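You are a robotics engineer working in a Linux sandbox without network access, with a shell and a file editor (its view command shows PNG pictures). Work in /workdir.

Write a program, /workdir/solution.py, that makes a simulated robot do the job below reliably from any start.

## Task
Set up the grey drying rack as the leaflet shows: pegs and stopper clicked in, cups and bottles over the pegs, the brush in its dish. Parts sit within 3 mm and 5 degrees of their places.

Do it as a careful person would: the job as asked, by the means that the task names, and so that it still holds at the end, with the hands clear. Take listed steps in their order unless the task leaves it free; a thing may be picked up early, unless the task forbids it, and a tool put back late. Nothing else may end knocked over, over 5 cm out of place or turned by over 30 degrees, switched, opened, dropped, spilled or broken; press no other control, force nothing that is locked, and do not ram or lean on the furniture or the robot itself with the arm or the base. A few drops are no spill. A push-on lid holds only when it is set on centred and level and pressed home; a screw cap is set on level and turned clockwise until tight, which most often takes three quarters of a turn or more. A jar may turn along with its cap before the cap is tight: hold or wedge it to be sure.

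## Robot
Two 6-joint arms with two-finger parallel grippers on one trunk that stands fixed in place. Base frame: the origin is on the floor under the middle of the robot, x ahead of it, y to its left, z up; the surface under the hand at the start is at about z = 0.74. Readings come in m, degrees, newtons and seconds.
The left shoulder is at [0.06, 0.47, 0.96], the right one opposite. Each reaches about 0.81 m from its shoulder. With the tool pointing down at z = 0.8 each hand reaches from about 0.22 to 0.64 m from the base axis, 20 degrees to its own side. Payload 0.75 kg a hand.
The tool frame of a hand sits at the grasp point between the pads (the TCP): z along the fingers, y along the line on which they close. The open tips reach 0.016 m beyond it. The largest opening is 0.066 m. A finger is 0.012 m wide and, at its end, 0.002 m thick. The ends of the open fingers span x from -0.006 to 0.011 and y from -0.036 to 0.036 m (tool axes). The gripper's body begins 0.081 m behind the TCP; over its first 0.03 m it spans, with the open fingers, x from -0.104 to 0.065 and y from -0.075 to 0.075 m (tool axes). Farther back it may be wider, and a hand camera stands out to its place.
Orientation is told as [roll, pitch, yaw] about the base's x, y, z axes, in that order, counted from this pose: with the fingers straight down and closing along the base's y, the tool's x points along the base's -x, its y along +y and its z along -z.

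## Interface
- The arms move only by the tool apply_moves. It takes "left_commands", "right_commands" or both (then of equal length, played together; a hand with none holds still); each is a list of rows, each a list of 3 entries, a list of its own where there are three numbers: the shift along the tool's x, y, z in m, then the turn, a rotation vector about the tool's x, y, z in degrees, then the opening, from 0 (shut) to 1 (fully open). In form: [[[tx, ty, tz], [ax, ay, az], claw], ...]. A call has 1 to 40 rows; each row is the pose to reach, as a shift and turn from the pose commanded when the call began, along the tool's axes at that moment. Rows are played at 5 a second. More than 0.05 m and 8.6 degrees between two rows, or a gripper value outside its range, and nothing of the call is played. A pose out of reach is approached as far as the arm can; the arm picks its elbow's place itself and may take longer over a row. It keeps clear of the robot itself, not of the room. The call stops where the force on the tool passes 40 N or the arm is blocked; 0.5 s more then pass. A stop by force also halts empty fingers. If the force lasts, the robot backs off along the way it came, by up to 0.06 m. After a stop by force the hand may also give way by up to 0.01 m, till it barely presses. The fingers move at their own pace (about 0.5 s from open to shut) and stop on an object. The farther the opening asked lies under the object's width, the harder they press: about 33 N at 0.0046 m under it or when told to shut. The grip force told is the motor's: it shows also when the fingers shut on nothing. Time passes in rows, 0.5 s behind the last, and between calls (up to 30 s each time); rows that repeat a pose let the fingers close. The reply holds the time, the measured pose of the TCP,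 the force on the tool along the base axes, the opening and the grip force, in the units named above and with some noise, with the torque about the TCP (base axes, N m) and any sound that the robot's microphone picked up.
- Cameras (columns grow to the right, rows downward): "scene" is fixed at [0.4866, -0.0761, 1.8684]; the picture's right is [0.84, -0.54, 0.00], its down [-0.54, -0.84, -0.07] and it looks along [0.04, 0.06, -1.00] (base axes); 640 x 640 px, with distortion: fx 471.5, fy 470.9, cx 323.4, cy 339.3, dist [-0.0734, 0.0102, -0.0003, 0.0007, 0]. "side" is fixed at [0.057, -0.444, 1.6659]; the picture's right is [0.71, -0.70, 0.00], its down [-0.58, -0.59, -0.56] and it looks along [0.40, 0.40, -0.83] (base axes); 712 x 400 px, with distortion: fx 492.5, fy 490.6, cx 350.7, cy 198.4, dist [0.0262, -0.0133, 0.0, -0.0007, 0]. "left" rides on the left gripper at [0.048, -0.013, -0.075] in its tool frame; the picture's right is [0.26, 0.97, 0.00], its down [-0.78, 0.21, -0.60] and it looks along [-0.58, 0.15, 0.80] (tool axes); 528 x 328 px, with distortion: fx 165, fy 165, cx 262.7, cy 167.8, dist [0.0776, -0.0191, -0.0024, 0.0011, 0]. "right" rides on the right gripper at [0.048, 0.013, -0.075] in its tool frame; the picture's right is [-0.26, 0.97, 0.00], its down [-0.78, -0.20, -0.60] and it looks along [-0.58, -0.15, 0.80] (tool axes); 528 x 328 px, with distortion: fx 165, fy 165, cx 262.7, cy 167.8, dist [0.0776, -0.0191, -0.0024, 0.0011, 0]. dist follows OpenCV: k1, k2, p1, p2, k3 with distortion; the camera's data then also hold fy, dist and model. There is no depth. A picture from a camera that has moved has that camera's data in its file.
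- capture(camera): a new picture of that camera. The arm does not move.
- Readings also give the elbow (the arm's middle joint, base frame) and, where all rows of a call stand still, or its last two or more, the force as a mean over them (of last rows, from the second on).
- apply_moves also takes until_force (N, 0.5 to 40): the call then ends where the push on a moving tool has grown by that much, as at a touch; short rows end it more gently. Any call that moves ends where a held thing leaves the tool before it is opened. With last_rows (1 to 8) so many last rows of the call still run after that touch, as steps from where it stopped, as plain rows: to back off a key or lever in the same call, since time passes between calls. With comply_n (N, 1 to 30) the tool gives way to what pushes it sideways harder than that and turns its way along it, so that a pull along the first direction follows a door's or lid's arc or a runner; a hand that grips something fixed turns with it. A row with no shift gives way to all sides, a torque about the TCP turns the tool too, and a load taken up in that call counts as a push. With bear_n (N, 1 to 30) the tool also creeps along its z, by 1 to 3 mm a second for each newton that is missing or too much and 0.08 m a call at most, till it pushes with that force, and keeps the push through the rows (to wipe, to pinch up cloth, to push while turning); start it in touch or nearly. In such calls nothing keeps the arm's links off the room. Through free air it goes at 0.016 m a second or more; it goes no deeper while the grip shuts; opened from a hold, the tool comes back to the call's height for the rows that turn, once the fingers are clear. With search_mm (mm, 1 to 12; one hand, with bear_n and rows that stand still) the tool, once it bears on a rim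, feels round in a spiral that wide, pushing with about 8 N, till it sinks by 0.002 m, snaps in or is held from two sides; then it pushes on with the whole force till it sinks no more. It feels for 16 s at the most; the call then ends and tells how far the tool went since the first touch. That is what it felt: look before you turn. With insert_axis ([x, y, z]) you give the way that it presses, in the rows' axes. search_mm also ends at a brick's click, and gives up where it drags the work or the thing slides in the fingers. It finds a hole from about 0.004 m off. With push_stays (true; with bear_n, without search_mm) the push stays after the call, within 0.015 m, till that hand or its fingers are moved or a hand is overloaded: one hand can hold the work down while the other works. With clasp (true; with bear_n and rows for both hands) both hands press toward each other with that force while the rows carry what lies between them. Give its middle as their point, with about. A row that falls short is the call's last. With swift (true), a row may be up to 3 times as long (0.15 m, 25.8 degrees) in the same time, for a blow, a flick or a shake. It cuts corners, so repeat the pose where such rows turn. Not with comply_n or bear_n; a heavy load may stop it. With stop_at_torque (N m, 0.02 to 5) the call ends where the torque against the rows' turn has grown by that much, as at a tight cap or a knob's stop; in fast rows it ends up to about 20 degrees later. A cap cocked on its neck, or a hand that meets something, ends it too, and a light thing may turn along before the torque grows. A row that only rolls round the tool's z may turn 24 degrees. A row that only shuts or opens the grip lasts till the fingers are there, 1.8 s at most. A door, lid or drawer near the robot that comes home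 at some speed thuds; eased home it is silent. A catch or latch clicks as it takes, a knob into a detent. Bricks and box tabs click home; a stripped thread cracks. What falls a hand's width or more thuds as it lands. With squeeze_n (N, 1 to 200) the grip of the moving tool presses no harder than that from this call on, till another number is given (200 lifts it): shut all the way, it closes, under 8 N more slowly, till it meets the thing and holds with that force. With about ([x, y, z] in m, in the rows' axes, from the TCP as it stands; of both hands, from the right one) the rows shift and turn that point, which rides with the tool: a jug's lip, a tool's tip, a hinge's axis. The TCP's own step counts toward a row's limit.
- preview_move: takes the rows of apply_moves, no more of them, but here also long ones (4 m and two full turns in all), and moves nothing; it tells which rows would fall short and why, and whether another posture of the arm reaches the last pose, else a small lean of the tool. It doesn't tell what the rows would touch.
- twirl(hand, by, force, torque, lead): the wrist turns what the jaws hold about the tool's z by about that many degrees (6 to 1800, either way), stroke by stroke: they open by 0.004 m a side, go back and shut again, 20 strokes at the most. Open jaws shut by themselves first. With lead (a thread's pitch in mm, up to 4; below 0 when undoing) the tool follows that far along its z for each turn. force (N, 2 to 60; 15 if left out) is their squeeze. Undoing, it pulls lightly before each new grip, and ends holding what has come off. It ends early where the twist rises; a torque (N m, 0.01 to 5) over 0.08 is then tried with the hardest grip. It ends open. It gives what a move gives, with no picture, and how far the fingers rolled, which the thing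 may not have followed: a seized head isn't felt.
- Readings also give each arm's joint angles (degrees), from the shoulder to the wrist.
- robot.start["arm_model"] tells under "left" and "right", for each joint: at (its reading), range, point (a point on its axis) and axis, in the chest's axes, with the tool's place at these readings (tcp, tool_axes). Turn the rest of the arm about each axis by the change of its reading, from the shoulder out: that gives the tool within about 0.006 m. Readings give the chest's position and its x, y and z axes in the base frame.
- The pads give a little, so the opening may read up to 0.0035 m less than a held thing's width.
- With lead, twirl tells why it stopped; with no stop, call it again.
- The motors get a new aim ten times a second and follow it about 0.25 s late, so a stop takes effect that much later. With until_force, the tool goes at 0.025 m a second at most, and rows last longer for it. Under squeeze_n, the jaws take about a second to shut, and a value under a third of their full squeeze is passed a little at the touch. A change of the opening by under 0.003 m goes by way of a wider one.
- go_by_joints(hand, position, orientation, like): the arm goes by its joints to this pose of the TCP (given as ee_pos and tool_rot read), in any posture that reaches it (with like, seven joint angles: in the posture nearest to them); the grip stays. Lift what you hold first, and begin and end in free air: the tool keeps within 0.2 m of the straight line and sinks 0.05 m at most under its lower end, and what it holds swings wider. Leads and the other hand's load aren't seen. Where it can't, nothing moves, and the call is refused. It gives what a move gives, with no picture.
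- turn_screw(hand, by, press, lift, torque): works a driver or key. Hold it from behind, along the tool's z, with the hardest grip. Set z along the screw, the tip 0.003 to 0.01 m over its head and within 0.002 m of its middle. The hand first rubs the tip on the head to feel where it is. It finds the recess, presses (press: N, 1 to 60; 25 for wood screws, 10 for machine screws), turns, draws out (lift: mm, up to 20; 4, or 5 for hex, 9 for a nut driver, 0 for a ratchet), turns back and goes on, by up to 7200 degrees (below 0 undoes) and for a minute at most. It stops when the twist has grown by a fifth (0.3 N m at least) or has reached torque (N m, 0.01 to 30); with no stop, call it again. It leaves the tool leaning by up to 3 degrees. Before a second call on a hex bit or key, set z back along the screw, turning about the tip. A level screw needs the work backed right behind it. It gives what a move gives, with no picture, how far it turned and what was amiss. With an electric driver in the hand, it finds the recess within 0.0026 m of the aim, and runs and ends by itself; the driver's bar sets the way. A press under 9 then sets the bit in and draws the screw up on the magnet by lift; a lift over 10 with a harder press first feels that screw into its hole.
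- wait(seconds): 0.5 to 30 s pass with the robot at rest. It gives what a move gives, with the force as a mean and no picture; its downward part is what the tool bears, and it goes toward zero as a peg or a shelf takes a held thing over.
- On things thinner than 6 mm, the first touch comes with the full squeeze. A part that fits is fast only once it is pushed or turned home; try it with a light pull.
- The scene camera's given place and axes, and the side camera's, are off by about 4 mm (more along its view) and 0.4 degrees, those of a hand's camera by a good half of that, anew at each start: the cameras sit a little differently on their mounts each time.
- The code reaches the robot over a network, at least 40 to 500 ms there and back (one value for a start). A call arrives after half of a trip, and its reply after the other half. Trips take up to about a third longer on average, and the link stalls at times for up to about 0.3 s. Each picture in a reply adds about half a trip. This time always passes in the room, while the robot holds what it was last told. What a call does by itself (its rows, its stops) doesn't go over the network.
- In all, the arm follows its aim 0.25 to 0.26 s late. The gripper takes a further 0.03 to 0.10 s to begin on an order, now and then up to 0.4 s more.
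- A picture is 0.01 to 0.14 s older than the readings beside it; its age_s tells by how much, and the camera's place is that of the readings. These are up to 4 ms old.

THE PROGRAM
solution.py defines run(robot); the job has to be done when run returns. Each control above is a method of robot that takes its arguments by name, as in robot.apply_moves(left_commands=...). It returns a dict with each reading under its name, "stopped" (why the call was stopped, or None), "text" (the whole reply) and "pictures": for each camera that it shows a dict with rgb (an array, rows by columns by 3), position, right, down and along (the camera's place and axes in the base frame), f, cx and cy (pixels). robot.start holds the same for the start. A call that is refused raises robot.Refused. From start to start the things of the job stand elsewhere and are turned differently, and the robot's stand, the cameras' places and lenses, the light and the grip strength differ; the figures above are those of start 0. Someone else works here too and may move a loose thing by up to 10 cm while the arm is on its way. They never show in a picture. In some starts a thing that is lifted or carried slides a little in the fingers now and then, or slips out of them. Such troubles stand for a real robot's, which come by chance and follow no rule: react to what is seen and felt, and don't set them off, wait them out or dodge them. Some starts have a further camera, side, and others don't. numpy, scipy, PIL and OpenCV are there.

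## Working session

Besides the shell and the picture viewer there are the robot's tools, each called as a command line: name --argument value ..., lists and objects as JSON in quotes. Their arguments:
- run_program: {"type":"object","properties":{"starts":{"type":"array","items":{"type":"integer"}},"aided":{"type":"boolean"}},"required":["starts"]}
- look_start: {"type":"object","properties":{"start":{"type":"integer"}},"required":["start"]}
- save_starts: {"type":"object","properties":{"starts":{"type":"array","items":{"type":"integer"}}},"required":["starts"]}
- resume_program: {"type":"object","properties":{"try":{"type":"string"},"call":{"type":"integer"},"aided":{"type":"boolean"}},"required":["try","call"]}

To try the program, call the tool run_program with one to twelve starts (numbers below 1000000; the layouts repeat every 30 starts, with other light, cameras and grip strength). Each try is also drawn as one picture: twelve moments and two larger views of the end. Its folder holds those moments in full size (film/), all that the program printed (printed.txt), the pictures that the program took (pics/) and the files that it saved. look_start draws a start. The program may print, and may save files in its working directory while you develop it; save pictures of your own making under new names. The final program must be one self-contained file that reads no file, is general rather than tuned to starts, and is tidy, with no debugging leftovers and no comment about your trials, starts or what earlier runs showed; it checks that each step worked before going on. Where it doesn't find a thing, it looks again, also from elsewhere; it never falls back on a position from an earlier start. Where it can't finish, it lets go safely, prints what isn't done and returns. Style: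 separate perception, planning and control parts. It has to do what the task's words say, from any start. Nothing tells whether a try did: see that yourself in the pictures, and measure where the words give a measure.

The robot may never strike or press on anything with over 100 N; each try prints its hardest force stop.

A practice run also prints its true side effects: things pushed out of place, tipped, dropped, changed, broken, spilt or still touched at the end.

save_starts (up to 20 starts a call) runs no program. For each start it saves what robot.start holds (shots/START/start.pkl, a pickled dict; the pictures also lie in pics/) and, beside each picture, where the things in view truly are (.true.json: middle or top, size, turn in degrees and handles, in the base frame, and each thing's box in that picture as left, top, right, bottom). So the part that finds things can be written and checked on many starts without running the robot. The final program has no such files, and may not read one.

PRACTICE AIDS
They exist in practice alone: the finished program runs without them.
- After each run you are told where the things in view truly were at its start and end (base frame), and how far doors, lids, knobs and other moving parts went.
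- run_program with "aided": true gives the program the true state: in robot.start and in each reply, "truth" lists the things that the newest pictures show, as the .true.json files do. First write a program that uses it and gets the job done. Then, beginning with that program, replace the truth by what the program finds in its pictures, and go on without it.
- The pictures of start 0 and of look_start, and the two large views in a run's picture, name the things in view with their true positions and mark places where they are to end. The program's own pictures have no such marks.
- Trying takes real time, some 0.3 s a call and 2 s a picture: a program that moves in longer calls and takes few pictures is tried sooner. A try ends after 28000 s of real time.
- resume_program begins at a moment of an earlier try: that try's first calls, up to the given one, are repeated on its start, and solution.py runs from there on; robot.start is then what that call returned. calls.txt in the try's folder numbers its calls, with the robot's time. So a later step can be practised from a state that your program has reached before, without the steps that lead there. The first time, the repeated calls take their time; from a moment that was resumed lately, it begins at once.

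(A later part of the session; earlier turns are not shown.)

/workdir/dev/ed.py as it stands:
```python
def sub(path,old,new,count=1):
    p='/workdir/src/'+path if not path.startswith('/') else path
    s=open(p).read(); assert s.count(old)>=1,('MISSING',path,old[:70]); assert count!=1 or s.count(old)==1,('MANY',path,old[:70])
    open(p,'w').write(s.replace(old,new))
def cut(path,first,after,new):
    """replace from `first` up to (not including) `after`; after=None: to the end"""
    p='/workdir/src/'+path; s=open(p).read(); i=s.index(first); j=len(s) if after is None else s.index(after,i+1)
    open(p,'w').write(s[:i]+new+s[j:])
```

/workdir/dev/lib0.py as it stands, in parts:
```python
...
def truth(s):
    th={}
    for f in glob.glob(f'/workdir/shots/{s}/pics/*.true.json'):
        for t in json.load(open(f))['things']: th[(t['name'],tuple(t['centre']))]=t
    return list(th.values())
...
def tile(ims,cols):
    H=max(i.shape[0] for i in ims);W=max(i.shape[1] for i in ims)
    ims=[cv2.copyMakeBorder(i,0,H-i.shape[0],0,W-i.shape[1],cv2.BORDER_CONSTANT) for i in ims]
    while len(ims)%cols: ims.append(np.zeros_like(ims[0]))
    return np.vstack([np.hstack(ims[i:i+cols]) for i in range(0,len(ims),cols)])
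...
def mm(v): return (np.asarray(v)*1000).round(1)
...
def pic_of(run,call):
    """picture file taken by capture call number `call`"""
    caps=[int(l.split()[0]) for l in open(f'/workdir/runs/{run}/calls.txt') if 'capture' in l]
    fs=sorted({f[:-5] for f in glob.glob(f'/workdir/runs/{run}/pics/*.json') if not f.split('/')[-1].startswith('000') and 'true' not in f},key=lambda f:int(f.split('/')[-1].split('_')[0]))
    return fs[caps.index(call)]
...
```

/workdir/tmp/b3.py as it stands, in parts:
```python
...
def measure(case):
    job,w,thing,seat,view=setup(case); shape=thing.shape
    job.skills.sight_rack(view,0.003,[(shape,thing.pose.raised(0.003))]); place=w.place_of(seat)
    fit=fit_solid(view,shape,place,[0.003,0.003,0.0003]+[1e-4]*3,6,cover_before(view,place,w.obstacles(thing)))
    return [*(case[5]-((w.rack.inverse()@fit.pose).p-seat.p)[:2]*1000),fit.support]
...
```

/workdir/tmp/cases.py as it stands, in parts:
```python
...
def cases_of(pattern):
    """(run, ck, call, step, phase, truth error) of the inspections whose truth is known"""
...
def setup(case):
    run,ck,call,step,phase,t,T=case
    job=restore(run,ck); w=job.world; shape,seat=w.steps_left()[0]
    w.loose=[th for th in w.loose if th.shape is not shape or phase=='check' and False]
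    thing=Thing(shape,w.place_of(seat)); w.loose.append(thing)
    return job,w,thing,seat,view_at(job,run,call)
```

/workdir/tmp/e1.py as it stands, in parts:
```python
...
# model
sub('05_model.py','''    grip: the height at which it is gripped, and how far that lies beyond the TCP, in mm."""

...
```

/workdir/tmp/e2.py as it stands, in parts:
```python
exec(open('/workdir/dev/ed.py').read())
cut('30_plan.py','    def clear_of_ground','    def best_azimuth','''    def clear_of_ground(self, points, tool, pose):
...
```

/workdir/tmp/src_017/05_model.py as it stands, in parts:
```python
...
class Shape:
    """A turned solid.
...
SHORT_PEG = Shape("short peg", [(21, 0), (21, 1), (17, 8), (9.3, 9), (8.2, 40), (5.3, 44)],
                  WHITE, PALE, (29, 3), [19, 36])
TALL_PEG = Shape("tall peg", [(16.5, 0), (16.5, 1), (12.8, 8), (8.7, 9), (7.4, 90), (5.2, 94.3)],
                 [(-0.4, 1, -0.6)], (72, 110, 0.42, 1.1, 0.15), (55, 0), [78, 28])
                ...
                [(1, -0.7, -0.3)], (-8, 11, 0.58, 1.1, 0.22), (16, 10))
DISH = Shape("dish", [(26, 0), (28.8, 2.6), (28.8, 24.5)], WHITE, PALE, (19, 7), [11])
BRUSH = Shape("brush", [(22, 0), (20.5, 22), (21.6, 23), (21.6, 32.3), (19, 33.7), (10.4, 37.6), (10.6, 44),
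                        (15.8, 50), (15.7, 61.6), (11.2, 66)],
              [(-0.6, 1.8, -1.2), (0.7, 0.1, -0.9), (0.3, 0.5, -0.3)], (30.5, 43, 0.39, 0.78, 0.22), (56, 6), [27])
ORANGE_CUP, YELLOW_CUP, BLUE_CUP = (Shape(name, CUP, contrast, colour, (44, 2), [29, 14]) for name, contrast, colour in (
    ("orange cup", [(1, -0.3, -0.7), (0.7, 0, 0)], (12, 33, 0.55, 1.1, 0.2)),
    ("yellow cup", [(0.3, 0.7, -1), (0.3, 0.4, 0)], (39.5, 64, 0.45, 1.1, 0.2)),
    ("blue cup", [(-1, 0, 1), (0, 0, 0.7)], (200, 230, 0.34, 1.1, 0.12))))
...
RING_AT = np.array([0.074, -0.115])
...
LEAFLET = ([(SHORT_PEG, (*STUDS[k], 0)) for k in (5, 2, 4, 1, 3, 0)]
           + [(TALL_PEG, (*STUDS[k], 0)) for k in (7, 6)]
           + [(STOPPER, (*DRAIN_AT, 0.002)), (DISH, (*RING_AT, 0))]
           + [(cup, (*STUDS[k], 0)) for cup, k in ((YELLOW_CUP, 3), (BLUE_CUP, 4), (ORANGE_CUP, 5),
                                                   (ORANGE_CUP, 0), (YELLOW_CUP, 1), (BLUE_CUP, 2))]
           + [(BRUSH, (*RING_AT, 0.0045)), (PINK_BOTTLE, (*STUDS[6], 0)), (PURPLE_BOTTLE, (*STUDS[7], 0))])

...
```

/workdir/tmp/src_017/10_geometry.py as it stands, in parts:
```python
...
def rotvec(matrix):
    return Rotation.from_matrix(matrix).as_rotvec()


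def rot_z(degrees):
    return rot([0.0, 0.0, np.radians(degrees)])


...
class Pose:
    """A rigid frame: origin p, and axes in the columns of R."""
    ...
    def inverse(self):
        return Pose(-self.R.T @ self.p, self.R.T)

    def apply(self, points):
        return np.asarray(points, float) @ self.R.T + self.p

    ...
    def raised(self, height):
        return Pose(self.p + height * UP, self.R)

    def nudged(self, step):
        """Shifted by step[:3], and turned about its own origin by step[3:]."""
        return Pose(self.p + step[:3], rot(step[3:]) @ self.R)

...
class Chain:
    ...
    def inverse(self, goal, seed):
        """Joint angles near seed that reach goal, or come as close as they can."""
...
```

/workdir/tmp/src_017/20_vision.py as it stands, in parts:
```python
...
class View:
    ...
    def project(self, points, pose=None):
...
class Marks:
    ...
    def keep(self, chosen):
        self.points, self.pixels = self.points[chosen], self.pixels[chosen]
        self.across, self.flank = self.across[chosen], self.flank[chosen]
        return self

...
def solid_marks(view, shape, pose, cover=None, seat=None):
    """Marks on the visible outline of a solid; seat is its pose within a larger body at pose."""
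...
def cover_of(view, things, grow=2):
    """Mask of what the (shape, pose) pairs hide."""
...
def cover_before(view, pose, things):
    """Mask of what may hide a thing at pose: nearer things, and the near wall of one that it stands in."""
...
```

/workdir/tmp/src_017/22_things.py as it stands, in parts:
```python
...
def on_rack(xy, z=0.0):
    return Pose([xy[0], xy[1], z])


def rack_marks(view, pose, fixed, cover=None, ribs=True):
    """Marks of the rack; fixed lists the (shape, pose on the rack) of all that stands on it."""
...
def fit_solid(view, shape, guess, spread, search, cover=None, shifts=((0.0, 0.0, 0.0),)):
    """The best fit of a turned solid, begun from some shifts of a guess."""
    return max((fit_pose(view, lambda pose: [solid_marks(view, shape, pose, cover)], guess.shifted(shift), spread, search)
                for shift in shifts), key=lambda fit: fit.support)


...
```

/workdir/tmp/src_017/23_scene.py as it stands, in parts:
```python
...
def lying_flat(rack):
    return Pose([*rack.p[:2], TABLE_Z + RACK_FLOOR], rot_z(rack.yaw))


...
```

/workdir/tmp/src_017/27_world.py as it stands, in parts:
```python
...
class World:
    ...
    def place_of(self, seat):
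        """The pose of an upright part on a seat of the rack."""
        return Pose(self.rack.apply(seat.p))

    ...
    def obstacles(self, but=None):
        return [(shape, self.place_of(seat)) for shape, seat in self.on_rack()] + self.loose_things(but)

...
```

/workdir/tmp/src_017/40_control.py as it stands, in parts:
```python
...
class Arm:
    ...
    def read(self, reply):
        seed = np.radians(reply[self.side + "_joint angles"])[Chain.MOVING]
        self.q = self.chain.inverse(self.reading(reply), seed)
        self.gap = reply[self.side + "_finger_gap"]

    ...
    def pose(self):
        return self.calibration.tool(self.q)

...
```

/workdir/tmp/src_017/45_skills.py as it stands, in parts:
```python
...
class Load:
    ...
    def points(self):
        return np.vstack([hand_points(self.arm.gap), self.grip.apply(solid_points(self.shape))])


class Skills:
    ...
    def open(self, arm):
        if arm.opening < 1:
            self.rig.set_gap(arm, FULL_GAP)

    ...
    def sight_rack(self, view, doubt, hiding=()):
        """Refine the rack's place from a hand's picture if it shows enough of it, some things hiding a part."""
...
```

View /workdir/tmp/v.png

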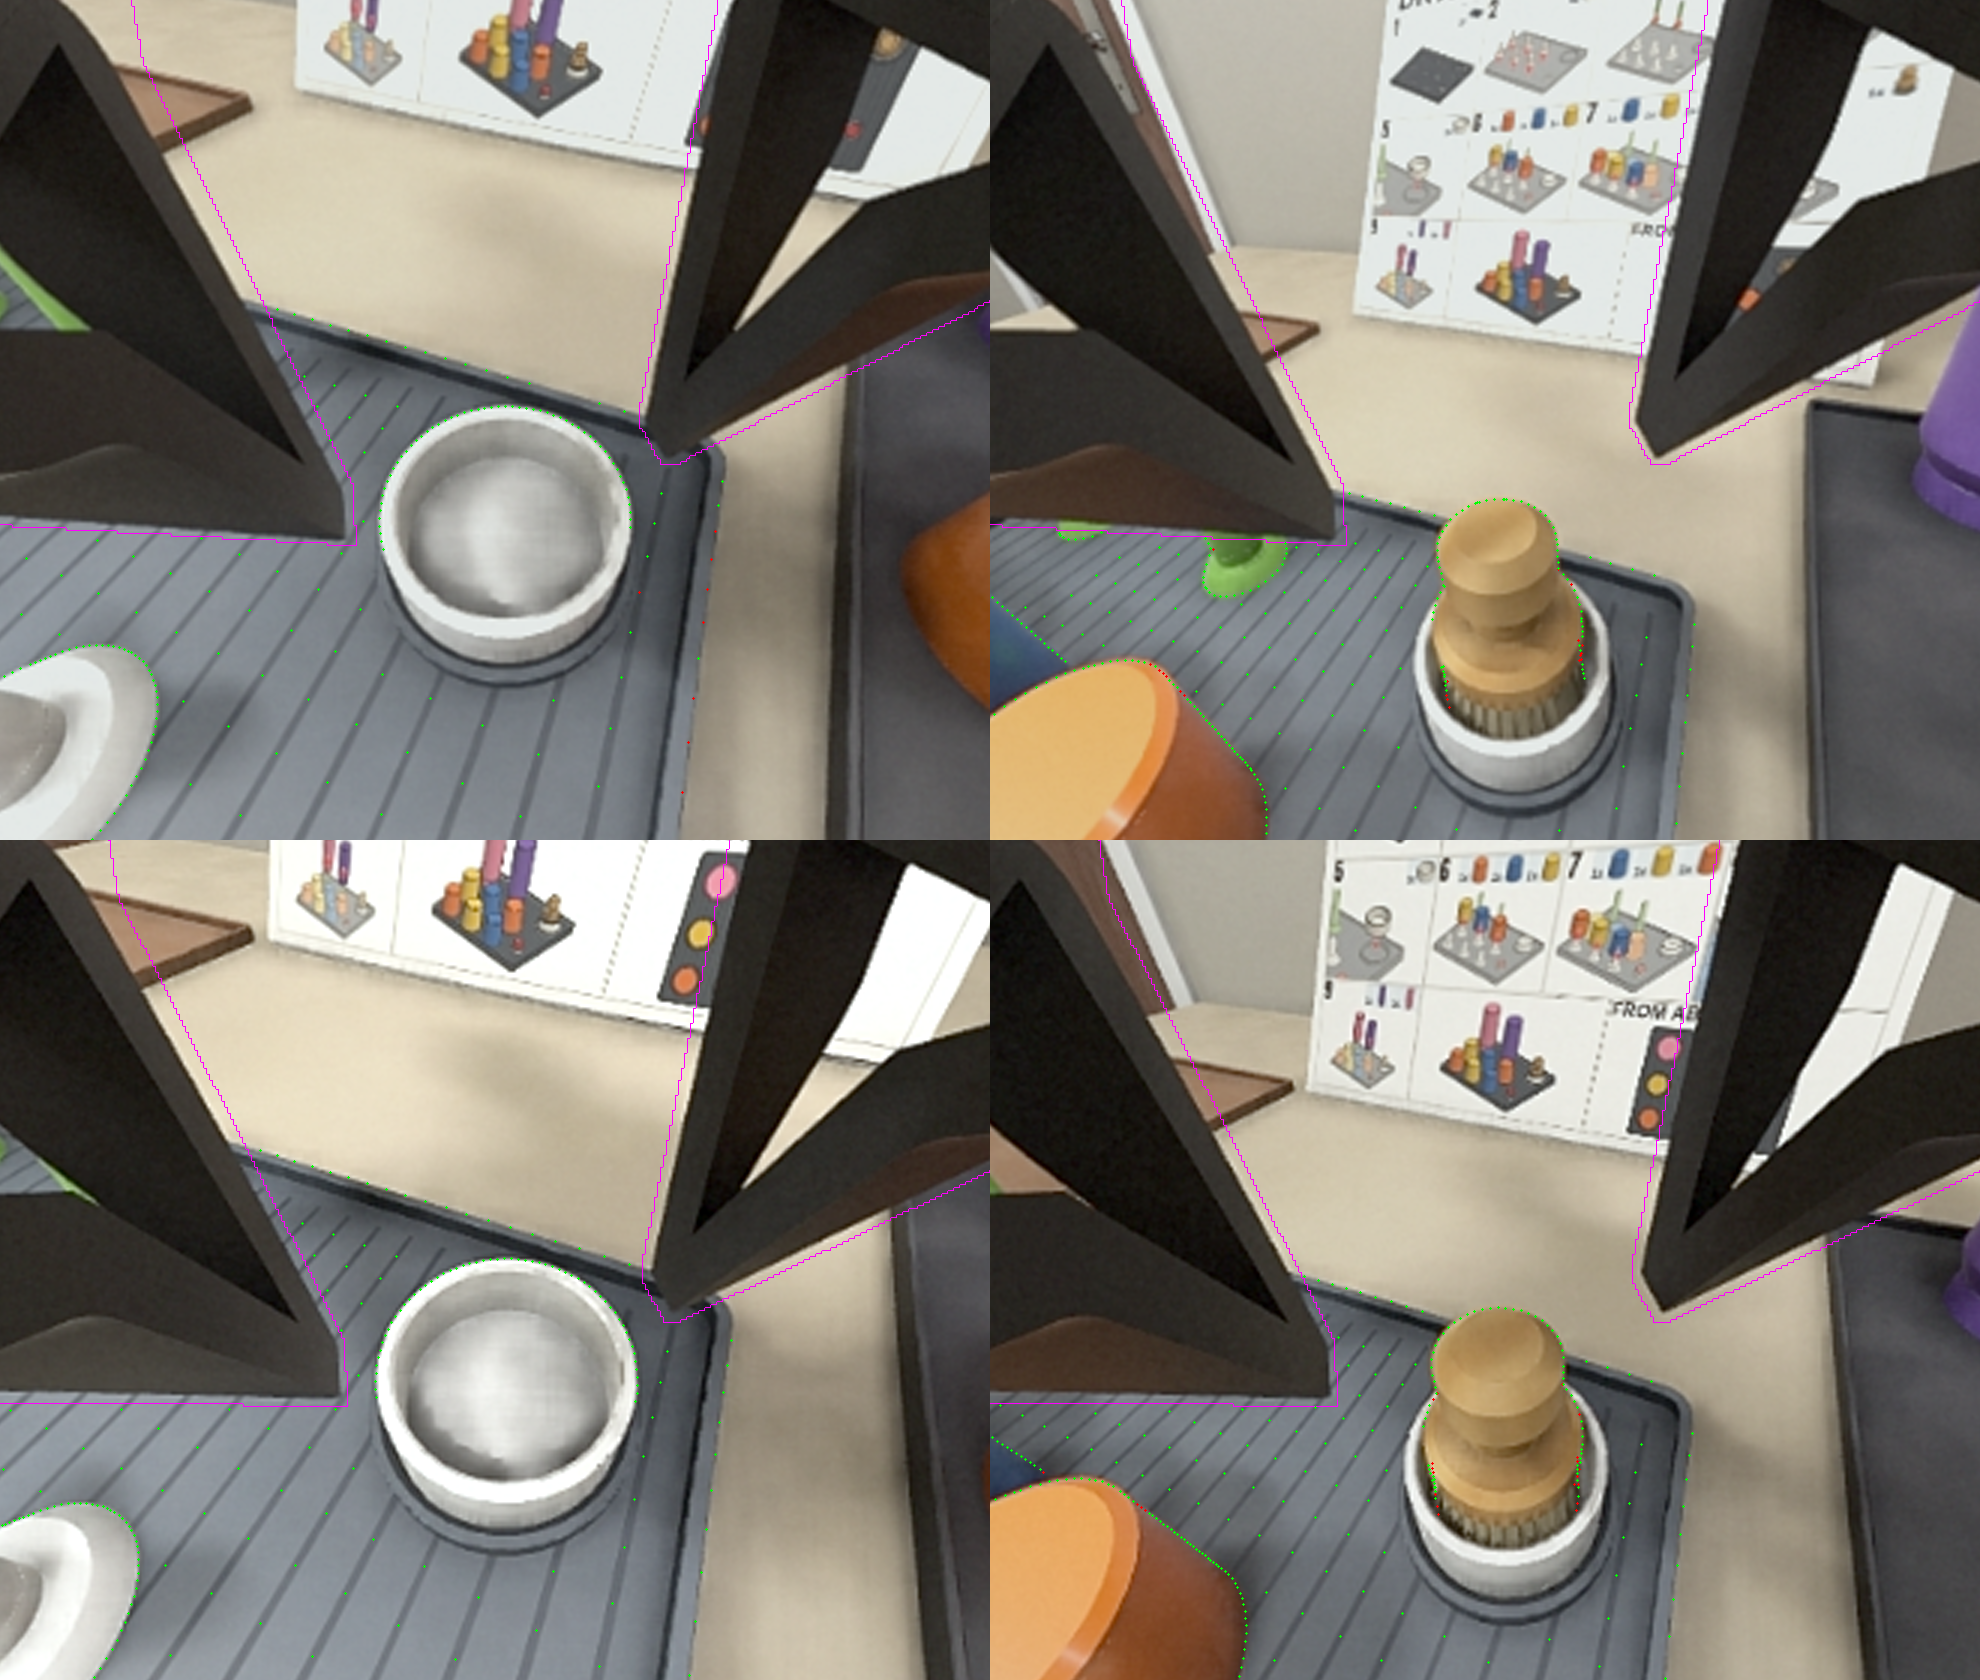

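```bash
cd /workdir; cat > tmp/b5.py <<'EOF'
exec(open('/workdir/tmp/cases.py').read())
C=[c for c in cases_of('01[37]') if c[3] in (9,16) and c[4]=='place' and '30' not in c[0]]
print('dish truth',np.array([c[5] for c in C if c[3]==9]).T)
# residuals of each group after the fit, in mm across the line of sight, and what the rack's x would be by it alone
def solve_x(view,rack,groups):
    groups=[g for g in groups if len(g)]
    if not groups: return np.nan
    num=den=0
    for m in groups:
        o,t=m.measure(view,2)
        J=np.sum(m.across*(view.project(rack.apply(m.points+[1e-4,0,0]))-m.pixels),1)/1e-4
        w=t*(np.abs(o)<1.8); num+=np.sum(w*J*o); den+=np.sum(w*J*J)
    return 1000*num/den if den>3e6 else np.nan
rows={9:[],16:[]}
for case in C:
    job,w,thing,seat,view=setup(case); shape=thing.shape
    before=w.rack
    job.skills.sight_rack(view,0.003,[(shape,thing.pose.raised(0.003))]); place=w.place_of(seat)
    fit=fit_solid(view,shape,place,[0.003,0.003,0.0003]+[1e-4]*3,6,cover_before(view,place,w.obstacles(thing)))
    bias=case[5]-((w.rack.inverse()@fit.pose).p-seat.p)[:2]*1000
    c2=cover_of(view,[(shape,thing.pose.raised(0.003))],3)
    g=rack_marks(view,w.rack,w.on_rack(),c2)
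    kinds=lambda s:[m for m in g[:-2] if len(m) and m.contrast.shape==np.array(s.contrast).shape and np.allclose(m.contrast,s.contrast)]
    rim=g[-2]; rim.keep(rim.points[:,0]>0.126)
    rows[case[3]].append([*bias,solve_x(view,w.rack,[rim]),solve_x(view,w.rack,kinds(SHORT_PEG)),solve_x(view,w.rack,kinds(TALL_PEG)),solve_x(view,w.rack,kinds(ORANGE_CUP)+kinds(BLUE_CUP)),1000*(w.rack.p[2]-0.7535),*np.degrees(rotvec(w.rack.R@lying_flat(w.rack).R.T))[:2]])
for k,r in rows.items():
    r=np.array(r); print(k,'bias x,y | far rim, short, tall, cups | dz, tilt'); print(r); print(np.nanmean(r,0),np.nanstd(r,0))
EOF
python tmp/b5.py
```

```text
dish truth [[ 0.8 -0.3  0.6  0.2 -0.3 -0.1  0.3  0.6  0.6  1.6  1.   0.1  0.8  1.3 -0.3  0.6]
 [ 0.8  0.2  0.6  1.1 -0.8 -0.6 -0.4 -0.2  0.7 -0.2  0.7 -0.3  1.2  0.5 -0.3  0.1]]
9 bias x,y | far rim, short, tall, cups | dz, tilt
[[ 1.18  0.99  0.03  0.1    nan   nan -0.36  0.07  0.04]
 [-0.25 -0.11  0.15  0.03   nan   nan -0.21  0.11  0.03]
 [ 0.99 -0.21 -0.06 -0.03   nan   nan  0.08 -0.07 -0.02]
 [ 0.28  0.62  0.09  0.08   nan   nan  0.07  0.03  0.02]
 [-0.01 -0.44  0.04 -0.01   nan   nan -0.11 -0.07 -0.01]
 [ 0.19 -0.37  0.55  0.02   nan   nan  0.04 -0.02 -0.11]
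 [ 0.97  0.34 -0.04 -0.08   nan   nan -0.57 -0.06 -0.  ]
 [ 0.31 -0.24  0.03 -0.01   nan   nan -0.28 -0.06  0.06]
 [ 1.23  1.26  0.02 -0.02   nan   nan -0.17  0.05  0.02]
 [ 2.19 -0.37 -0.06  0.05   nan   nan  0.03  0.05  0.06]
 [ 1.2   0.29 -0.07  0.03   nan   nan -0.42  0.05  0.05]
 [ 0.46 -0.01  0.31  0.02   nan   nan -0.27  0.08 -0.07]
 [ 2.2   1.43 -0.05 -0.01   nan   nan  0.37 -0.1   0.06]
 [ 0.91  0.22 -0.16  0.04   nan   nan -0.29  0.06  0.03]
 [ 0.65 -0.03  0.43  0.05   nan   nan  0.63  0.08  0.04]
 [ 1.24  0.72  0.06  0.04   nan   nan  0.2   0.03  0.06]]
[ 0.86  0.26  0.08  0.02   nan   nan -0.08  0.01  0.02] [0.68 0.58 0.19 0.04  nan  nan 0.3  0.07 0.05]
16 bias x,y | far rim, short, tall, cups | dz, tilt
[[ 1.53  0.21 -0.05   nan   nan -0.07 -0.2  -0.01  0.03]
 [ 1.22 -0.18  0.05   nan -0.26  0.02  0.11  0.01  0.03]
 [ 0.63 -0.37  0.11   nan -0.01 -0.    0.04 -0.04 -0.  ]
 [ 1.3   0.6  -0.01   nan   nan  0.03  0.06 -0.02  0.02]
 [ 0.57 -0.07  0.14   nan   nan -0.01  0.17 -0.02 -0.  ]
 [ 1.44 -0.36  0.18   nan   nan -0.06  0.2  -0.05  0.  ]
 [ 1.25 -0.16 -0.18   nan   nan -0.   -0.37 -0.05  0.01]
 [ 1.09  0.31 -0.06   nan -0.25  0.06 -0.13 -0.04  0.04]
 [ 1.17  0.68 -0.06   nan -0.44  0.    0.31 -0.02  0.03]
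 [ 1.31  0.37 -0.04   nan -0.28  0.02  0.2  -0.01  0.03]
 [ 1.88 -0.1  -0.28   nan   nan  0.02 -0.22 -0.04  0.03]
 [ 2.03  0.47  0.03   nan -0.15  0.04 -0.16 -0.02  0.05]
 [ 0.99 -0.08  0.03   nan   nan  0.01  0.02 -0.    0.01]
 [ 2.31  1.03 -0.77   nan   nan -0.02  0.13 -0.03  0.03]
 [ 1.05  0.3   0.12   nan -0.07 -0.03  0.53 -0.04 -0.  ]
 [ 0.62 -0.18  0.11   nan   nan -0.01  0.18  0.    0.01]]
[ 1.27  0.15 -0.04   nan -0.21 -0.    0.05 -0.02  0.02] [0.48 0.39 0.22  nan 0.13 0.03 0.22 0.02 0.02]/workdir/tmp/b5.py:27: RuntimeWarning: Mean of empty slice
  r=np.array(r); print(k,'bias x,y | far rim, short, tall, cups | dz, tilt'); print(r); print(np.nanmean(r,0),np.nanstd(r,0))
numpy/lib/_nanfunctions_impl.py:2015: RuntimeWarning: Degrees of freedom <= 0 for slice.
  var = nanvar(a, axis=axis, dtype=dtype, out=out, ddof=ddof,
```

```bash
cd /workdir; ls runs/017_start36 runs/017_start36/film | head -50; ls runs/*/truth.jsonl | wc -l; ls runs/017_start36/pics | grep true | head -3; ls shots | head -50 | tr '\n' ' '; cat start0/pics/000_scene.json | head -c 1500
```

```text
runs/017_start36:
calls.txt
ck
film
film.png
joints.txt
log.txt
pics
printed.txt
shots
solution.py
truth.jsonl

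runs/017_start36/film:
00_0s.png
01_41s.png
02_99s.png
03_148s.png
04_248s.png
05_356s.png
06_462s.png
07_562s.png
08_711s.png
09_826s.png
10_987s.png
11_1002s.png
32
0 1 10 11 12 13 14 15 16 17 18 19 2 20 21 22 23 24 25 26 27 28 29 3 4 5 6 7 8 9 {"position": [0.4866, -0.0761, 1.8684], "right": [0.8425, -0.5387, 0.0], "down": [-0.5374, -0.8404, -0.0698], "along": [0.0376, 0.0588, -0.9976], "f": 471.5, "cx": 323.4, "cy": 339.3, "fy": 470.9, "dist": [-0.0734, 0.0102, -0.0003, 0.0007, 0], "model": "radial", "age_s": 0.086}
```

```bash
cd /workdir; cat > tmp/b6.py <<'EOF'
exec(open('/workdir/dev/lib0.py').read())
seats=np.array([p for _,p in LEAFLET])[:,:2]
rows=[];seen=set()
for f in sorted(glob.glob('runs/*/truth.jsonl')):
    for l in open(f):
        things=json.loads(l)[1]
        rack=[t for t in things if 'rack' in t['name']]
        if not rack: continue
        key=(f,tuple(rack[0]['centre']),rack[0]['yaw'])
        R=Pose([*rack[0]['centre'][:2],0],rot_z(rack[0]['yaw']+90))
        obs={}
        for t in things:
            if ('peg' in t['name'] or 'stopper' in t['name'] or 'dish' in t['name']) and not t['tilt']:
                d=R.inverse().apply(t['centre'])[:2]-seats[:10]; k=np.argmin(np.linalg.norm(d,axis=1))
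                if np.linalg.norm(d[k])<0.004 and t['foot_top_z'][0]<0.7575: obs[k]=np.array(t['centre'][:2])
        if len(obs)>=7 and key not in seen:
            seen.add(key); rows.append((R,obs))
print(len(rows))
S=seats[:10].copy()
for it in range(20):
    res={k:[] for k in range(10)}; cen=[]
    for R,obs in rows:
        ks=[k for k in obs if k<9]
        f=lambda x:np.r_[np.ravel([R.nudged(np.r_[x[:2],0,0,0,x[2]]).inverse().apply([*obs[k],0])[:2]-S[k] for k in ks]),x[:2]]
        x=least_squares(f,np.zeros(3)).x; R2=R.nudged(np.r_[x[:2],0,0,0,x[2]]); cen.append(x)
        for k in obs: res[k].append(R2.inverse().apply([*obs[k],0])[:2]-seats[k])
    break
for k in res: print(k,LEAFLET[k][0].name,mm(seats[k]),len(res[k]),mm(np.mean(res[k],0)) ,mm(np.std(res[k],0)))
print(mm(np.mean(cen,0)[:2]),np.degrees(np.mean(cen,0)[2]))
EOF
python tmp/b6.py
```

```text
0
0 short peg [ -3. -44.] 0 nan nan
1 short peg [-85. -44.] 0 nan nan
2 short peg [-3. 38.] 0 nan nan
3 short peg [-85.  38.] 0 nan nan
4 short peg [ -3. 120.] 0 nan nan
5 short peg [-85. 120.] 0 nan nan
6 tall peg [81. 15.] 0 nan nan
7 tall peg [ 81. 115.] 0 nan nan
8 stopper [ -60. -122.] 0 nan nan
9 dish [  74. -115.] 0 nan nan
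numpy/_core/fromnumeric.py:3860: RuntimeWarning: Mean of empty slice.
  return _methods._mean(a, axis=axis, dtype=dtype,
numpy/_core/_methods.py:144: RuntimeWarning: invalid value encountered in scalar divide
  ret = ret.dtype.type(ret / rcount)
numpy/_core/_methods.py:222: RuntimeWarning: Degrees of freedom <= 0 for slice
  ret = _var(a, axis=axis, dtype=dtype, out=out, ddof=ddof,
numpy/_core/_methods.py:180: RuntimeWarning: invalid value encountered in divide
  arrmean = um.true_divide(arrmean, div, out=arrmean,
numpy/_core/_methods.py:214: RuntimeWarning: invalid value encountered in scalar divide
  ret = ret.dtype.type(ret / rcount)
Traceback (most recent call last):
  File "/workdir/tmp/b6.py", line 29, in <module>
    print(mm(np.mean(cen,0)[:2]),np.degrees(np.mean(cen,0)[2]))
             ~~~~~~~~~~~~~~^^^^
IndexError: invalid index to scalar variable.
```

```bash
cd /workdir; python - <<'EOF'
import json,glob
for f in sorted(glob.glob('runs/*/truth.jsonl'))[-14:]:
    L=[json.loads(l) for l in open(f)]
    print(f,len(L),[ (n,len(t), sum('peg' in x['name'] for x in t), any('rack' in x['name'] for x in t)) for n,t in L if len(t)>12][::6])
L=[json.loads(l) for l in open('runs/017_start36/truth.jsonl')]
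for n,t in L[-30::6]: print(n,[(x['name'][:9],x['centre'],x['foot_top_z'][0]) for x in t if 'peg' in x['name'] or 'stop' in x['name']])
EOF
```

```text
runs/013_start24/truth.jsonl 210 [(3, 16, 5, True), (14, 16, 5, True), (26, 16, 5, True), (38, 16, 5, True), (50, 16, 5, True), (79, 16, 5, True), (98, 16, 5, True), (130, 16, 5, True), (157, 16, 5, True), (186, 16, 5, True), (214, 16, 5, True), (243, 16, 5, True), (272, 16, 5, True), (308, 16, 5, True), (333, 16, 5, True), (364, 16, 5, True), (382, 16, 5, True), (404, 16, 5, True), (420, 16, 5, True), (446, 16, 5, True), (464, 16, 5, True), (482, 16, 5, True), (503, 16, 5, True), (520, 16, 5, True), (542, 16, 5, True), (566, 16, 5, True), (594, 16, 5, True), (613, 16, 5, True), (643, 16, 5, True), (656, 16, 5, True), (685, 16, 5, True), (700, 16, 5, True), (714, 16, 5, True), (731, 16, 5, True), (748, 16, 5, True)]
runs/013_start25/truth.jsonl 69 [(3, 16, 5, True), (14, 16, 5, True), (26, 16, 5, True), (38, 16, 5, True), (49, 16, 5, True), (71, 16, 5, True), (93, 16, 5, True), (114, 16, 5, True), (146, 16, 5, True), (157, 16, 5, True), (170, 16, 5, True), (181, 16, 5, True)]
runs/017_start26/truth.jsonl 167 [(3, 16, 5, True), (14, 16, 5, True), (26, 16, 5, True), (38, 16, 5, True), (49, 16, 5, True), (75, 16, 5, True), (93, 16, 5, True), (125, 16, 5, True), (149, 16, 5, True), (172, 16, 5, True), (197, 16, 5, True), (229, 16, 5, True), (255, 16, 5, True), (291, 16, 5, True), (319, 16, 5, True), (348, 16, 5, True), (367, 16, 5, True), (388, 16, 5, True), (408, 16, 5, True), (427, 16, 5, True), (444, 16, 5, True), (465, 16, 5, True), (484, 16, 5, True), (502, 16, 5, True), (524, 16, 5, True), (546, 16, 5, True), (571, 16, 5, True), (586, 16, 5, True)]
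runs/017_start27/truth.jsonl 179 [(3, 16, 5, True), (14, 16, 5, True), (26, 16, 5, True), (38, 16, 5, True), (49, 16, 5, True), (73, 16, 5, True), (91, 16, 5, True), (119, 16, 5, True), (144, 16, 5, True), (171, 16, 5, True), (202, 16, 5, True), (232, 16, 5, True), (259, 16, 5, True), (297, 16, 5, True), (332, 16, 5, True), (360, 16, 5, True), (381, 16, 5, True), (399, 16, 5, True), (420, 16, 5, True), (437, 16, 5, True), (463, 16, 5, True), (490, 16, 5, True), (507, 16, 5, True), (525, 16, 5, True), (547, 16, 5, True), (567, 16, 5, True), (591, 16, 5, True), (616, 16, 5, True), (638, 16, 5, True), (653, 16, 5, True)]
runs/017_start28/truth.jsonl 193 [(3, 16, 5, True), (14, 16, 5, True), (26, 16, 5, True), (38, 16, 5, True), (49, 16, 5, True), (75, 16, 5, True), (94, 16, 5, True), (124, 16, 5, True), (153, 16, 5, True), (175, 16, 5, True), (195, 16, 5, True), (228, 16, 5, True), (255, 16, 5, True), (295, 16, 5, True), (324, 16, 5, True), (354, 16, 5, True), (387, 16, 5, True), (419, 16, 5, True), (442, 16, 5, True), (460, 16, 5, True), (480, 16, 5, True), (497, 16, 5, True), (519, 16, 5, True), (533, 16, 5, True), (557, 16, 5, True), (573, 16, 5, True), (590, 16, 5, True), (618, 16, 5, True), (641, 16, 5, True), (663, 16, 5, True), (687, 16, 5, True), (707, 16, 5, True), (722, 16, 5, True)]
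runs/017_start29/truth.jsonl 126 [(3, 16, 5, True), (14, 16, 5, True), (26, 16, 5, True), (38, 16, 5, True), (50, 16, 5, True), (75, 16, 5, True), (94, 16, 5, True), (122, 16, 5, True), (147, 16, 5, True), (174, 16, 5, True), (200, 16, 5, True), (227, 16, 5, True), (254, 16, 5, True), (292, 16, 5, True), (318, 16, 5, True), (348, 16, 5, True), (361, 16, 5, True), (387, 16, 5, True), (417, 16, 5, True), (429, 16, 5, True), (441, 16, 5, True)]
runs/017_start30/truth.jsonl 197 [(3, 16, 5, True), (14, 16, 5, True), (26, 16, 5, True), (38, 16, 5, True), (49, 16, 5, True), (75, 16, 5, True), (94, 16, 5, True), (123, 16, 5, True), (146, 16, 5, True), (177, 16, 5, True), (203, 16, 5, True), (234, 16, 5, True), (259, 16, 5, True), (296, 16, 5, True), (321, 16, 5, True), (348, 16, 5, True), (371, 16, 5, True), (392, 16, 5, True), (418, 16, 5, True), (438, 16, 5, True), (457, 16, 5, True), (483, 16, 5, True), (500, 16, 5, True), (516, 16, 5, True), (532, 16, 5, True), (553, 16, 5, True), (574, 16, 5, True), (591, 16, 5, True), (620, 16, 5, True), (641, 16, 5, True), (661, 16, 5, True), (688, 16, 5, True), (710, 16, 5, True)]
runs/017_start31/truth.jsonl 184 [(3, 16, 5, True), (14, 16, 5, True), (26, 16, 5, True), (38, 16, 5, True), (50, 16, 5, True), (76, 16, 5, True), (97, 16, 5, True), (130, 16, 5, True), (158, 16, 5, True), (184, 16, 5, True), (208, 16, 5, True), (231, 16, 5, True), (255, 16, 5, True), (291, 16, 5, True), (315, 16, 5, True), (342, 16, 5, True), (369, 16, 5, True), (405, 16, 5, True), (422, 16, 6, True), (441, 16, 5, True), (461, 16, 5, True), (481, 16, 5, True), (506, 16, 5, True), (525, 16, 5, True), (545, 16, 5, True), (569, 16, 5, True), (590, 16, 5, True), (613, 16, 5, True), (635, 16, 5, True), (658, 16, 5, True), (673, 16, 5, True)]
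runs/017_start32/truth.jsonl 184 [(3, 16, 5, True), (14, 16, 5, True), (26, 16, 5, True), (38, 16, 5, True), (52, 16, 5, True), (77, 16, 5, True), (95, 16, 5, True), (123, 16, 5, True), (143, 16, 5, True), (160, 16, 5, True), (194, 16, 5, True), (221, 16, 5, True), (249, 16, 5, True), (272, 16, 5, True), (314, 16, 5, True), (340, 16, 5, True), (373, 16, 5, True), (404, 16, 5, True), (424, 16, 5, True), (442, 16, 5, True), (459, 16, 5, True), (476, 16, 5, True), (499, 16, 5, True), (526, 16, 5, True), (546, 16, 5, True), (564, 16, 5, True), (591, 16, 5, True), (609, 16, 5, True), (627, 16, 5, True), (644, 16, 5, True), (659, 16, 5, True)]
runs/017_start33/truth.jsonl 174 [(3, 16, 5, True), (14, 16, 5, True), (26, 16, 5, True), (38, 16, 5, True), (50, 16, 5, True), (76, 16, 5, True), (95, 16, 5, True), (127, 16, 5, True), (158, 16, 5, True), (185, 16, 5, True), (209, 16, 5, True), (241, 16, 5, True), (266, 16, 5, True), (303, 16, 5, True), (333, 16, 5, True), (364, 16, 5, True), (382, 16, 5, True), (404, 16, 5, True), (424, 16, 5, True), (448, 16, 5, True), (466, 16, 5, True), (483, 16, 5, True), (502, 16, 5, True), (519, 16, 5, True), (541, 16, 5, True), (563, 16, 5, True), (584, 16, 5, True), (603, 16, 5, True), (618, 16, 5, True)]
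runs/017_start34/truth.jsonl 197 [(3, 16, 5, True), (14, 16, 5, True), (26, 16, 5, True), (38, 16, 5, True), (50, 16, 5, True), (73, 16, 5, True), (92, 16, 5, True), (121, 16, 5, True), (135, 16, 5, True), (172, 16, 5, True), (203, 16, 5, True), (234, 16, 5, True), (262, 16, 5, True), (289, 16, 5, True), (308, 16, 5, True), (341, 16, 5, True), (367, 16, 5, True), (385, 16, 5, True), (409, 16, 5, True), (437, 16, 5, True), (456, 16, 5, True), (473, 16, 5, True), (490, 16, 5, True), (508, 16, 5, True), (526, 16, 5, True), (546, 16, 5, True), (565, 16, 5, True), (583, 16, 5, True), (608, 16, 5, True), (623, 16, 5, True), (648, 16, 5, True), (671, 16, 5, True), (686, 16, 5, True)]
runs/017_start35/truth.jsonl 223 [(3, 16, 5, True), (14, 16, 5, True), (26, 16, 5, True), (38, 16, 5, True), (50, 16, 5, True), (74, 16, 5, True), (93, 16, 5, True), (115, 16, 5, True), (139, 16, 5, True), (169, 16, 5, True), (202, 16, 5, True), (227, 16, 5, True), (265, 16, 5, True), (289, 16, 5, True), (313, 16, 5, True), (346, 16, 5, True), (360, 16, 5, True), (380, 16, 5, True), (408, 16, 5, True), (454, 16, 5, True), (474, 16, 5, True), (494, 16, 5, True), (515, 16, 5, True), (534, 16, 5, True), (552, 16, 5, True), (569, 16, 5, True), (590, 16, 5, True), (611, 16, 5, True), (634, 16, 5, True), (653, 16, 5, True), (675, 16, 5, True), (696, 16, 5, True), (720, 16, 5, True), (748, 16, 5, True), (773, 16, 5, True), (798, 16, 5, True), (818, 16, 5, True), (833, 16, 5, True)]
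runs/017_start36/truth.jsonl 163 [(3, 16, 5, True), (14, 16, 5, True), (26, 16, 5, True), (38, 16, 5, True), (49, 16, 5, True), (66, 16, 5, True), (84, 16, 5, True), (108, 16, 5, True), (129, 16, 5, True), (160, 16, 5, True), (189, 16, 5, True), (237, 16, 5, True), (262, 16, 5, True), (288, 16, 5, True), (323, 16, 5, True), (366, 16, 5, True), (398, 16, 5, True), (415, 16, 5, True), (437, 16, 5, True), (457, 16, 5, True), (478, 16, 5, True), (497, 16, 5, True), (516, 16, 5, True), (533, 16, 5, True), (554, 16, 5, True), (579, 16, 5, True), (595, 16, 5, True), (610, 16, 5, True)]
runs/017_start37/truth.jsonl 170 [(3, 16, 5, True), (14, 16, 5, True), (26, 16, 5, True), (38, 16, 5, True), (50, 16, 5, True), (74, 16, 5, True), (93, 16, 5, True), (111, 16, 5, True), (131, 16, 5, True), (155, 16, 5, True), (194, 16, 5, True), (219, 16, 5, True), (248, 16, 5, True), (278, 16, 5, True), (304, 16, 5, True), (344, 16, 5, True), (377, 16, 5, True), (397, 16, 5, True), (416, 16, 5, True), (433, 16, 5, True), (451, 16, 5, True), (470, 16, 5, True), (491, 16, 5, True), (510, 16, 5, True), (529, 16, 5, True), (550, 16, 5, True), (574, 16, 5, True), (591, 16, 5, True), (606, 16, 5, True)]
521 [('short whi', [0.385, 0.042, 0.776], 0.754), ('short whi', [0.308, -0.045, 0.776], 0.754), ('short whi', [0.39, -0.04, 0.776], 0.754), ('short whi', [0.297, 0.118, 0.776], 0.754), ('short whi', [0.379, 0.124, 0.776], 0.754)]
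540 [('short whi', [0.385, 0.042, 0.776], 0.754), ('short whi', [0.308, -0.045, 0.776], 0.754), ('short whi', [0.39, -0.04, 0.776], 0.754), ('short whi', [0.297, 0.118, 0.776], 0.754), ('short whi', [0.379, 0.124, 0.776], 0.754)]
565 [('short whi', [0.385, 0.042, 0.776], 0.754), ('short whi', [0.308, -0.045, 0.776], 0.754), ('short whi', [0.39, -0.04, 0.776], 0.754), ('short whi', [0.297, 0.118, 0.776], 0.754), ('short whi', [0.379, 0.124, 0.776], 0.754)]
583 [('short whi', [0.385, 0.042, 0.776], 0.754), ('short whi', [0.308, -0.045, 0.776], 0.754), ('short whi', [0.39, -0.04, 0.776], 0.754), ('short whi', [0.297, 0.118, 0.776], 0.754), ('short whi', [0.379, 0.124, 0.776], 0.754)]
598 [('short whi', [0.385, 0.042, 0.776], 0.754), ('short whi', [0.308, -0.045, 0.776], 0.754), ('short whi', [0.39, -0.04, 0.776], 0.754), ('short whi', [0.297, 0.118, 0.776], 0.754), ('short whi', [0.379, 0.124, 0.776], 0.754)]
```

```bash
cd /workdir; cat > tmp/b7.py <<'EOF'
exec(open('/workdir/tmp/cases.py').read())
C=[c for c in cases_of('01[37]') if c[3] in (9,16) and '30' not in c[0]]
S=[]
for case in C:
    job,w,thing,seat,view=setup(case); shape=thing.shape
    job.skills.sight_rack(view,0.003,[(shape,thing.pose.raised(0.003))])
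    S.append((case,w,thing,seat,view))
def ev(step,profile,dz,name):
    E=[]
    for case,w,thing,seat,view in S:
        if case[3]!=step: continue
        shape=Shape('x',profile,thing.shape.contrast); place=w.place_of(seat).raised(dz/1000)
        fit=fit_solid(view,shape,place,[0.003,0.003,0.0003]+[1e-4]*3,6,cover_before(view,place,w.obstacles(thing)))
        m=solid_marks(view,shape,fit.pose,cover_before(view,place,w.obstacles(thing))); o,t=m.measure(view,2)
        E.append([*(case[5]-((w.rack.inverse()@fit.pose).p-seat.p)[:2]*1000),1000*(fit.pose.p-place.p)[2],fit.support,np.average(o,weights=t),np.sqrt(np.average(np.minimum(o*o,1),weights=t))])
    E=np.array(E); print(name,len(E),'mean',E.mean(0),'sd',E.std(0)[:3])
D=lambda h,r=28.8:[(26,0),(r,2.6),(r,h)]
ev(9,D(24.5),0,'dish as is'); ev(9,D(24),0,'24'); ev(9,D(24,28.6),0,'24 28.6'); ev(9,D(24,29),0,'24 29'); ev(9,D(23.5),0,'23.5')
B=np.array(BRUSH.profile*1000)
ev(16,B,0,'as is'); ev(16,B,-0.5,'dz -.5'); ev(16,B,-1,'dz -1')
b=B.copy(); b[-2:,1]-=0.7; ev(16,b,-0.5,'top -.7, dz -.5')
b=B.copy(); b[-2,1]-=1; b[-1,0]-=0.7; ev(16,b,-0.5,'chamfer, dz -.5')
b=B.copy(); b[-3:,0]-=0.3; ev(16,b,-0.5,'knob r -.3, dz -.5')
EOF
python tmp/b7.py
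```

```text
dish as is 16 mean [ 0.86  0.26 -0.05  1.   -0.04  0.15] sd [0.68 0.58 0.08]
24 16 mean [0.56 0.12 0.07 1.   0.05 0.16] sd [0.66 0.57 0.1 ]
24 28.6 16 mean [0.47 0.11 0.19 0.97 0.21 0.32] sd [0.67 0.57 0.08]
24 29 16 mean [ 0.64  0.16 -0.09  1.   -0.07  0.17] sd [0.69 0.59 0.07]
23.5 16 mean [0.26 0.   0.17 0.98 0.17 0.27] sd [0.66 0.57 0.09]
as is 32 mean [1.15 0.22 0.01 0.88 0.05 0.42] sd [0.58 0.41 0.02]
dz -.5 32 mean [0.75 0.   0.05 0.88 0.13 0.44] sd [0.57 0.41 0.02]
dz -1 32 mean [ 0.35 -0.22  0.08  0.87  0.21  0.47] sd [0.58 0.41 0.02]
top -.7, dz -.5 32 mean [ 0.21 -0.31  0.09  0.87  0.22  0.48] sd [0.58 0.41 0.02]
chamfer, dz -.5 32 mean [ 0.05 -0.4   0.1   0.87  0.25  0.5 ] sd [0.57 0.42 0.02]
knob r -.3, dz -.5 32 mean [ 0.52 -0.17  0.07  0.87  0.25  0.52] sd [0.59 0.41 0.02]
```

```bash
cd /workdir; python - <<'EOF'
exec(open('dev/ed.py').read())
sub('05_model.py','(28.8, 24.5)]','(28.8, 24)]')
sub('05_model.py','(15.7, 61.6), (11.2, 66)]','(15.7, 61.1), (11.2, 65.5)]')
sub('05_model.py','(BRUSH, (*RING_AT, 0.0045))','(BRUSH, (*RING_AT, 0.004))')
EOF
grep -nE "FAULT|take dish|inspect dish|CHECKPOINT .* step (9|10)|PLAN dish|CARRY" runs/017_start30/log.txt | head -40
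```

```text
23:  45   75.8 PLAN dish [589.4 263.1 744. ] left 20 -21 -66 cost 0.0
24:  47   81.8 take dish [-1.4  0.9 -1.3] [ 0. -0.  0.] 0.99 116
25:  49   84.2 take dish [-0.1  0.  -0.4] [-0. -0. -0.] 0.92 121
31:  59   99.3 PLAN dish [290. -40. 740.] right 15 62 36 cost 0.0
32:  62  110.2 take dish [ 0.7  1.  -1.6] [-0. -0. -0.] 0.98 115
33:  65  113.7 take dish [-0.1  0.1  0.2] [-0. -0. -0.] 0.92 123
203: 341  535.6 CHECKPOINT 341 step 9
204: 342  535.6 PLAN dish [ 309.9 -288.8  740. ] right 5 36 41 cost 4.1
205: 345  545.6 take dish [ 0.7 -1.3 -1.2] [-0.  0. -0.] 0.98 114
206: 348  549.1 take dish [-0.1  0.2 -0.1] [-0.  0.  0.] 0.98 131
209: 354  558.2 FAULT ('dish', 0, 'mid') [ 436.3 -148.2  777.9] lean 0 to -104
210: 359  566.6 FAULT truth [('white brush dish', [0.436, -0.145, 0.772], 13), ('short white peg', [0.388, 0.046, 0.776], 1), ('short white peg', [0.313, -0.043, 0.776], 1)]
213: 365  578.5 PLAN dish [ 437.9 -145.9  753.5] right 5 41 41 cost 4.1
214: 367  585.1 take dish [-0.6  0.1  2. ] [-0. -0. -0.] 0.48 57
216: 369  587.6 take dish [-0.7 -0.3  0.5] [ 0.3  0.1 -0. ] 0.99 95
218: 371  590.9 take dish [-0.4  0.2 -0.2] [ 0.3 -0.4  0.1] 0.98 95
220: 371  590.9 CARRY dish [ 435.4 -142.6  785.7] lean 167 to -85 right 145 0 15 [ 321.  -488.3  768.8] lean 90 cost 17.8
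221: 373  601.2 take dish [ 0.8 -0.3 -0.7] [-0.4  0.7 -0.2] 0.95 105
222: 377  606.7 take dish [-0.2 -0.1 -0.3] [ 0.2  0.1 -0. ] 1.00 113
228: 388  631.8 take dish [ 1.3  0.3 -0.1] [ 1.  -1.1  4.2] 0.83 78
230: 390  635.1 take dish [-0.2  0.2  0. ] [-1.7  1.6 -0.2] 0.98 84
232: 390  635.1 CARRY dish [ 322.1 -487.9  768.7] lean 91 to 47 right 90 0 15 [ 325.  -484.6  754.4] lean 34 cost 5.5
233: 392  642.6 take dish [ 0.4 -0.1  0.3] [ 1.8 -1.6  0.6] 0.92 97
234: 397  649.7 take dish [ 0.   0.4 -2.4] [ 0.6 -0.4 -0.5] 0.53 77
240: 405  662.9 PLAN dish [ 325.  -484.6  740. ] right 5 -3 41 cost 4.1
241: 407  668.0 take dish [-9.5 -2.  -2.2] [ 0. -0. -0.] 0.98 120
242: 409  669.2 take dish [0.  0.1 0.2] [ 0. -0. -0.] 0.97 115
243: 412  672.8 take dish [-0.2 -0.4 -0.1] [ 0. -0.  0.] 0.97 131
253: 427  693.3 inspect dish [-0.6 -1.3 -0.1] [ 0. -0.  0.] 0.87 | free [ 0.6 -0.5 -1.7] [-0.2 -0.3  0. ] 1.00
255: 427  693.3 CHECKPOINT 427 step 10
362: 563  896.2 FAULT ('brush', 0, 'tumble') [ 310.  -191.4  775.5] lean 54 to -41
363: 568  904.1 FAULT truth [('white brush dish', [0.478, -0.101, 0.766], 180), ('round pot brush', [0.389, -0.196, 0.761], 101), ('short white peg', [0.388, 0.046, 0.776], 1), ('short white peg', [0.313, -0.043, 0.776], 1)]
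373: 580  925.7 CARRY brush [ 362.6 -178.6  766.9] lean 101 to -34 right 75 0 0 [ 542.7 -275.3  750.4] lean 18 cost 8.2
```

```bash
cd /workdir; python - <<'EOF'
import cv2,glob,numpy as np
exec(open('dev/lib0.py').read())
ims=[]
for c in (367,369,371,388,390,392,407,427):
    f=pic_of('017_start30',c); im=cv2.imread(f+'.png')[::-1,::-1]
    ims.append(im[60:300,120:400].copy()); cv2.putText(ims[-1],str(c),(5,20),0,0.6,(0,255,255),2)
cv2.imwrite('tmp/v.png',tile(ims,4))
EOF
```

```text
(no output)
```

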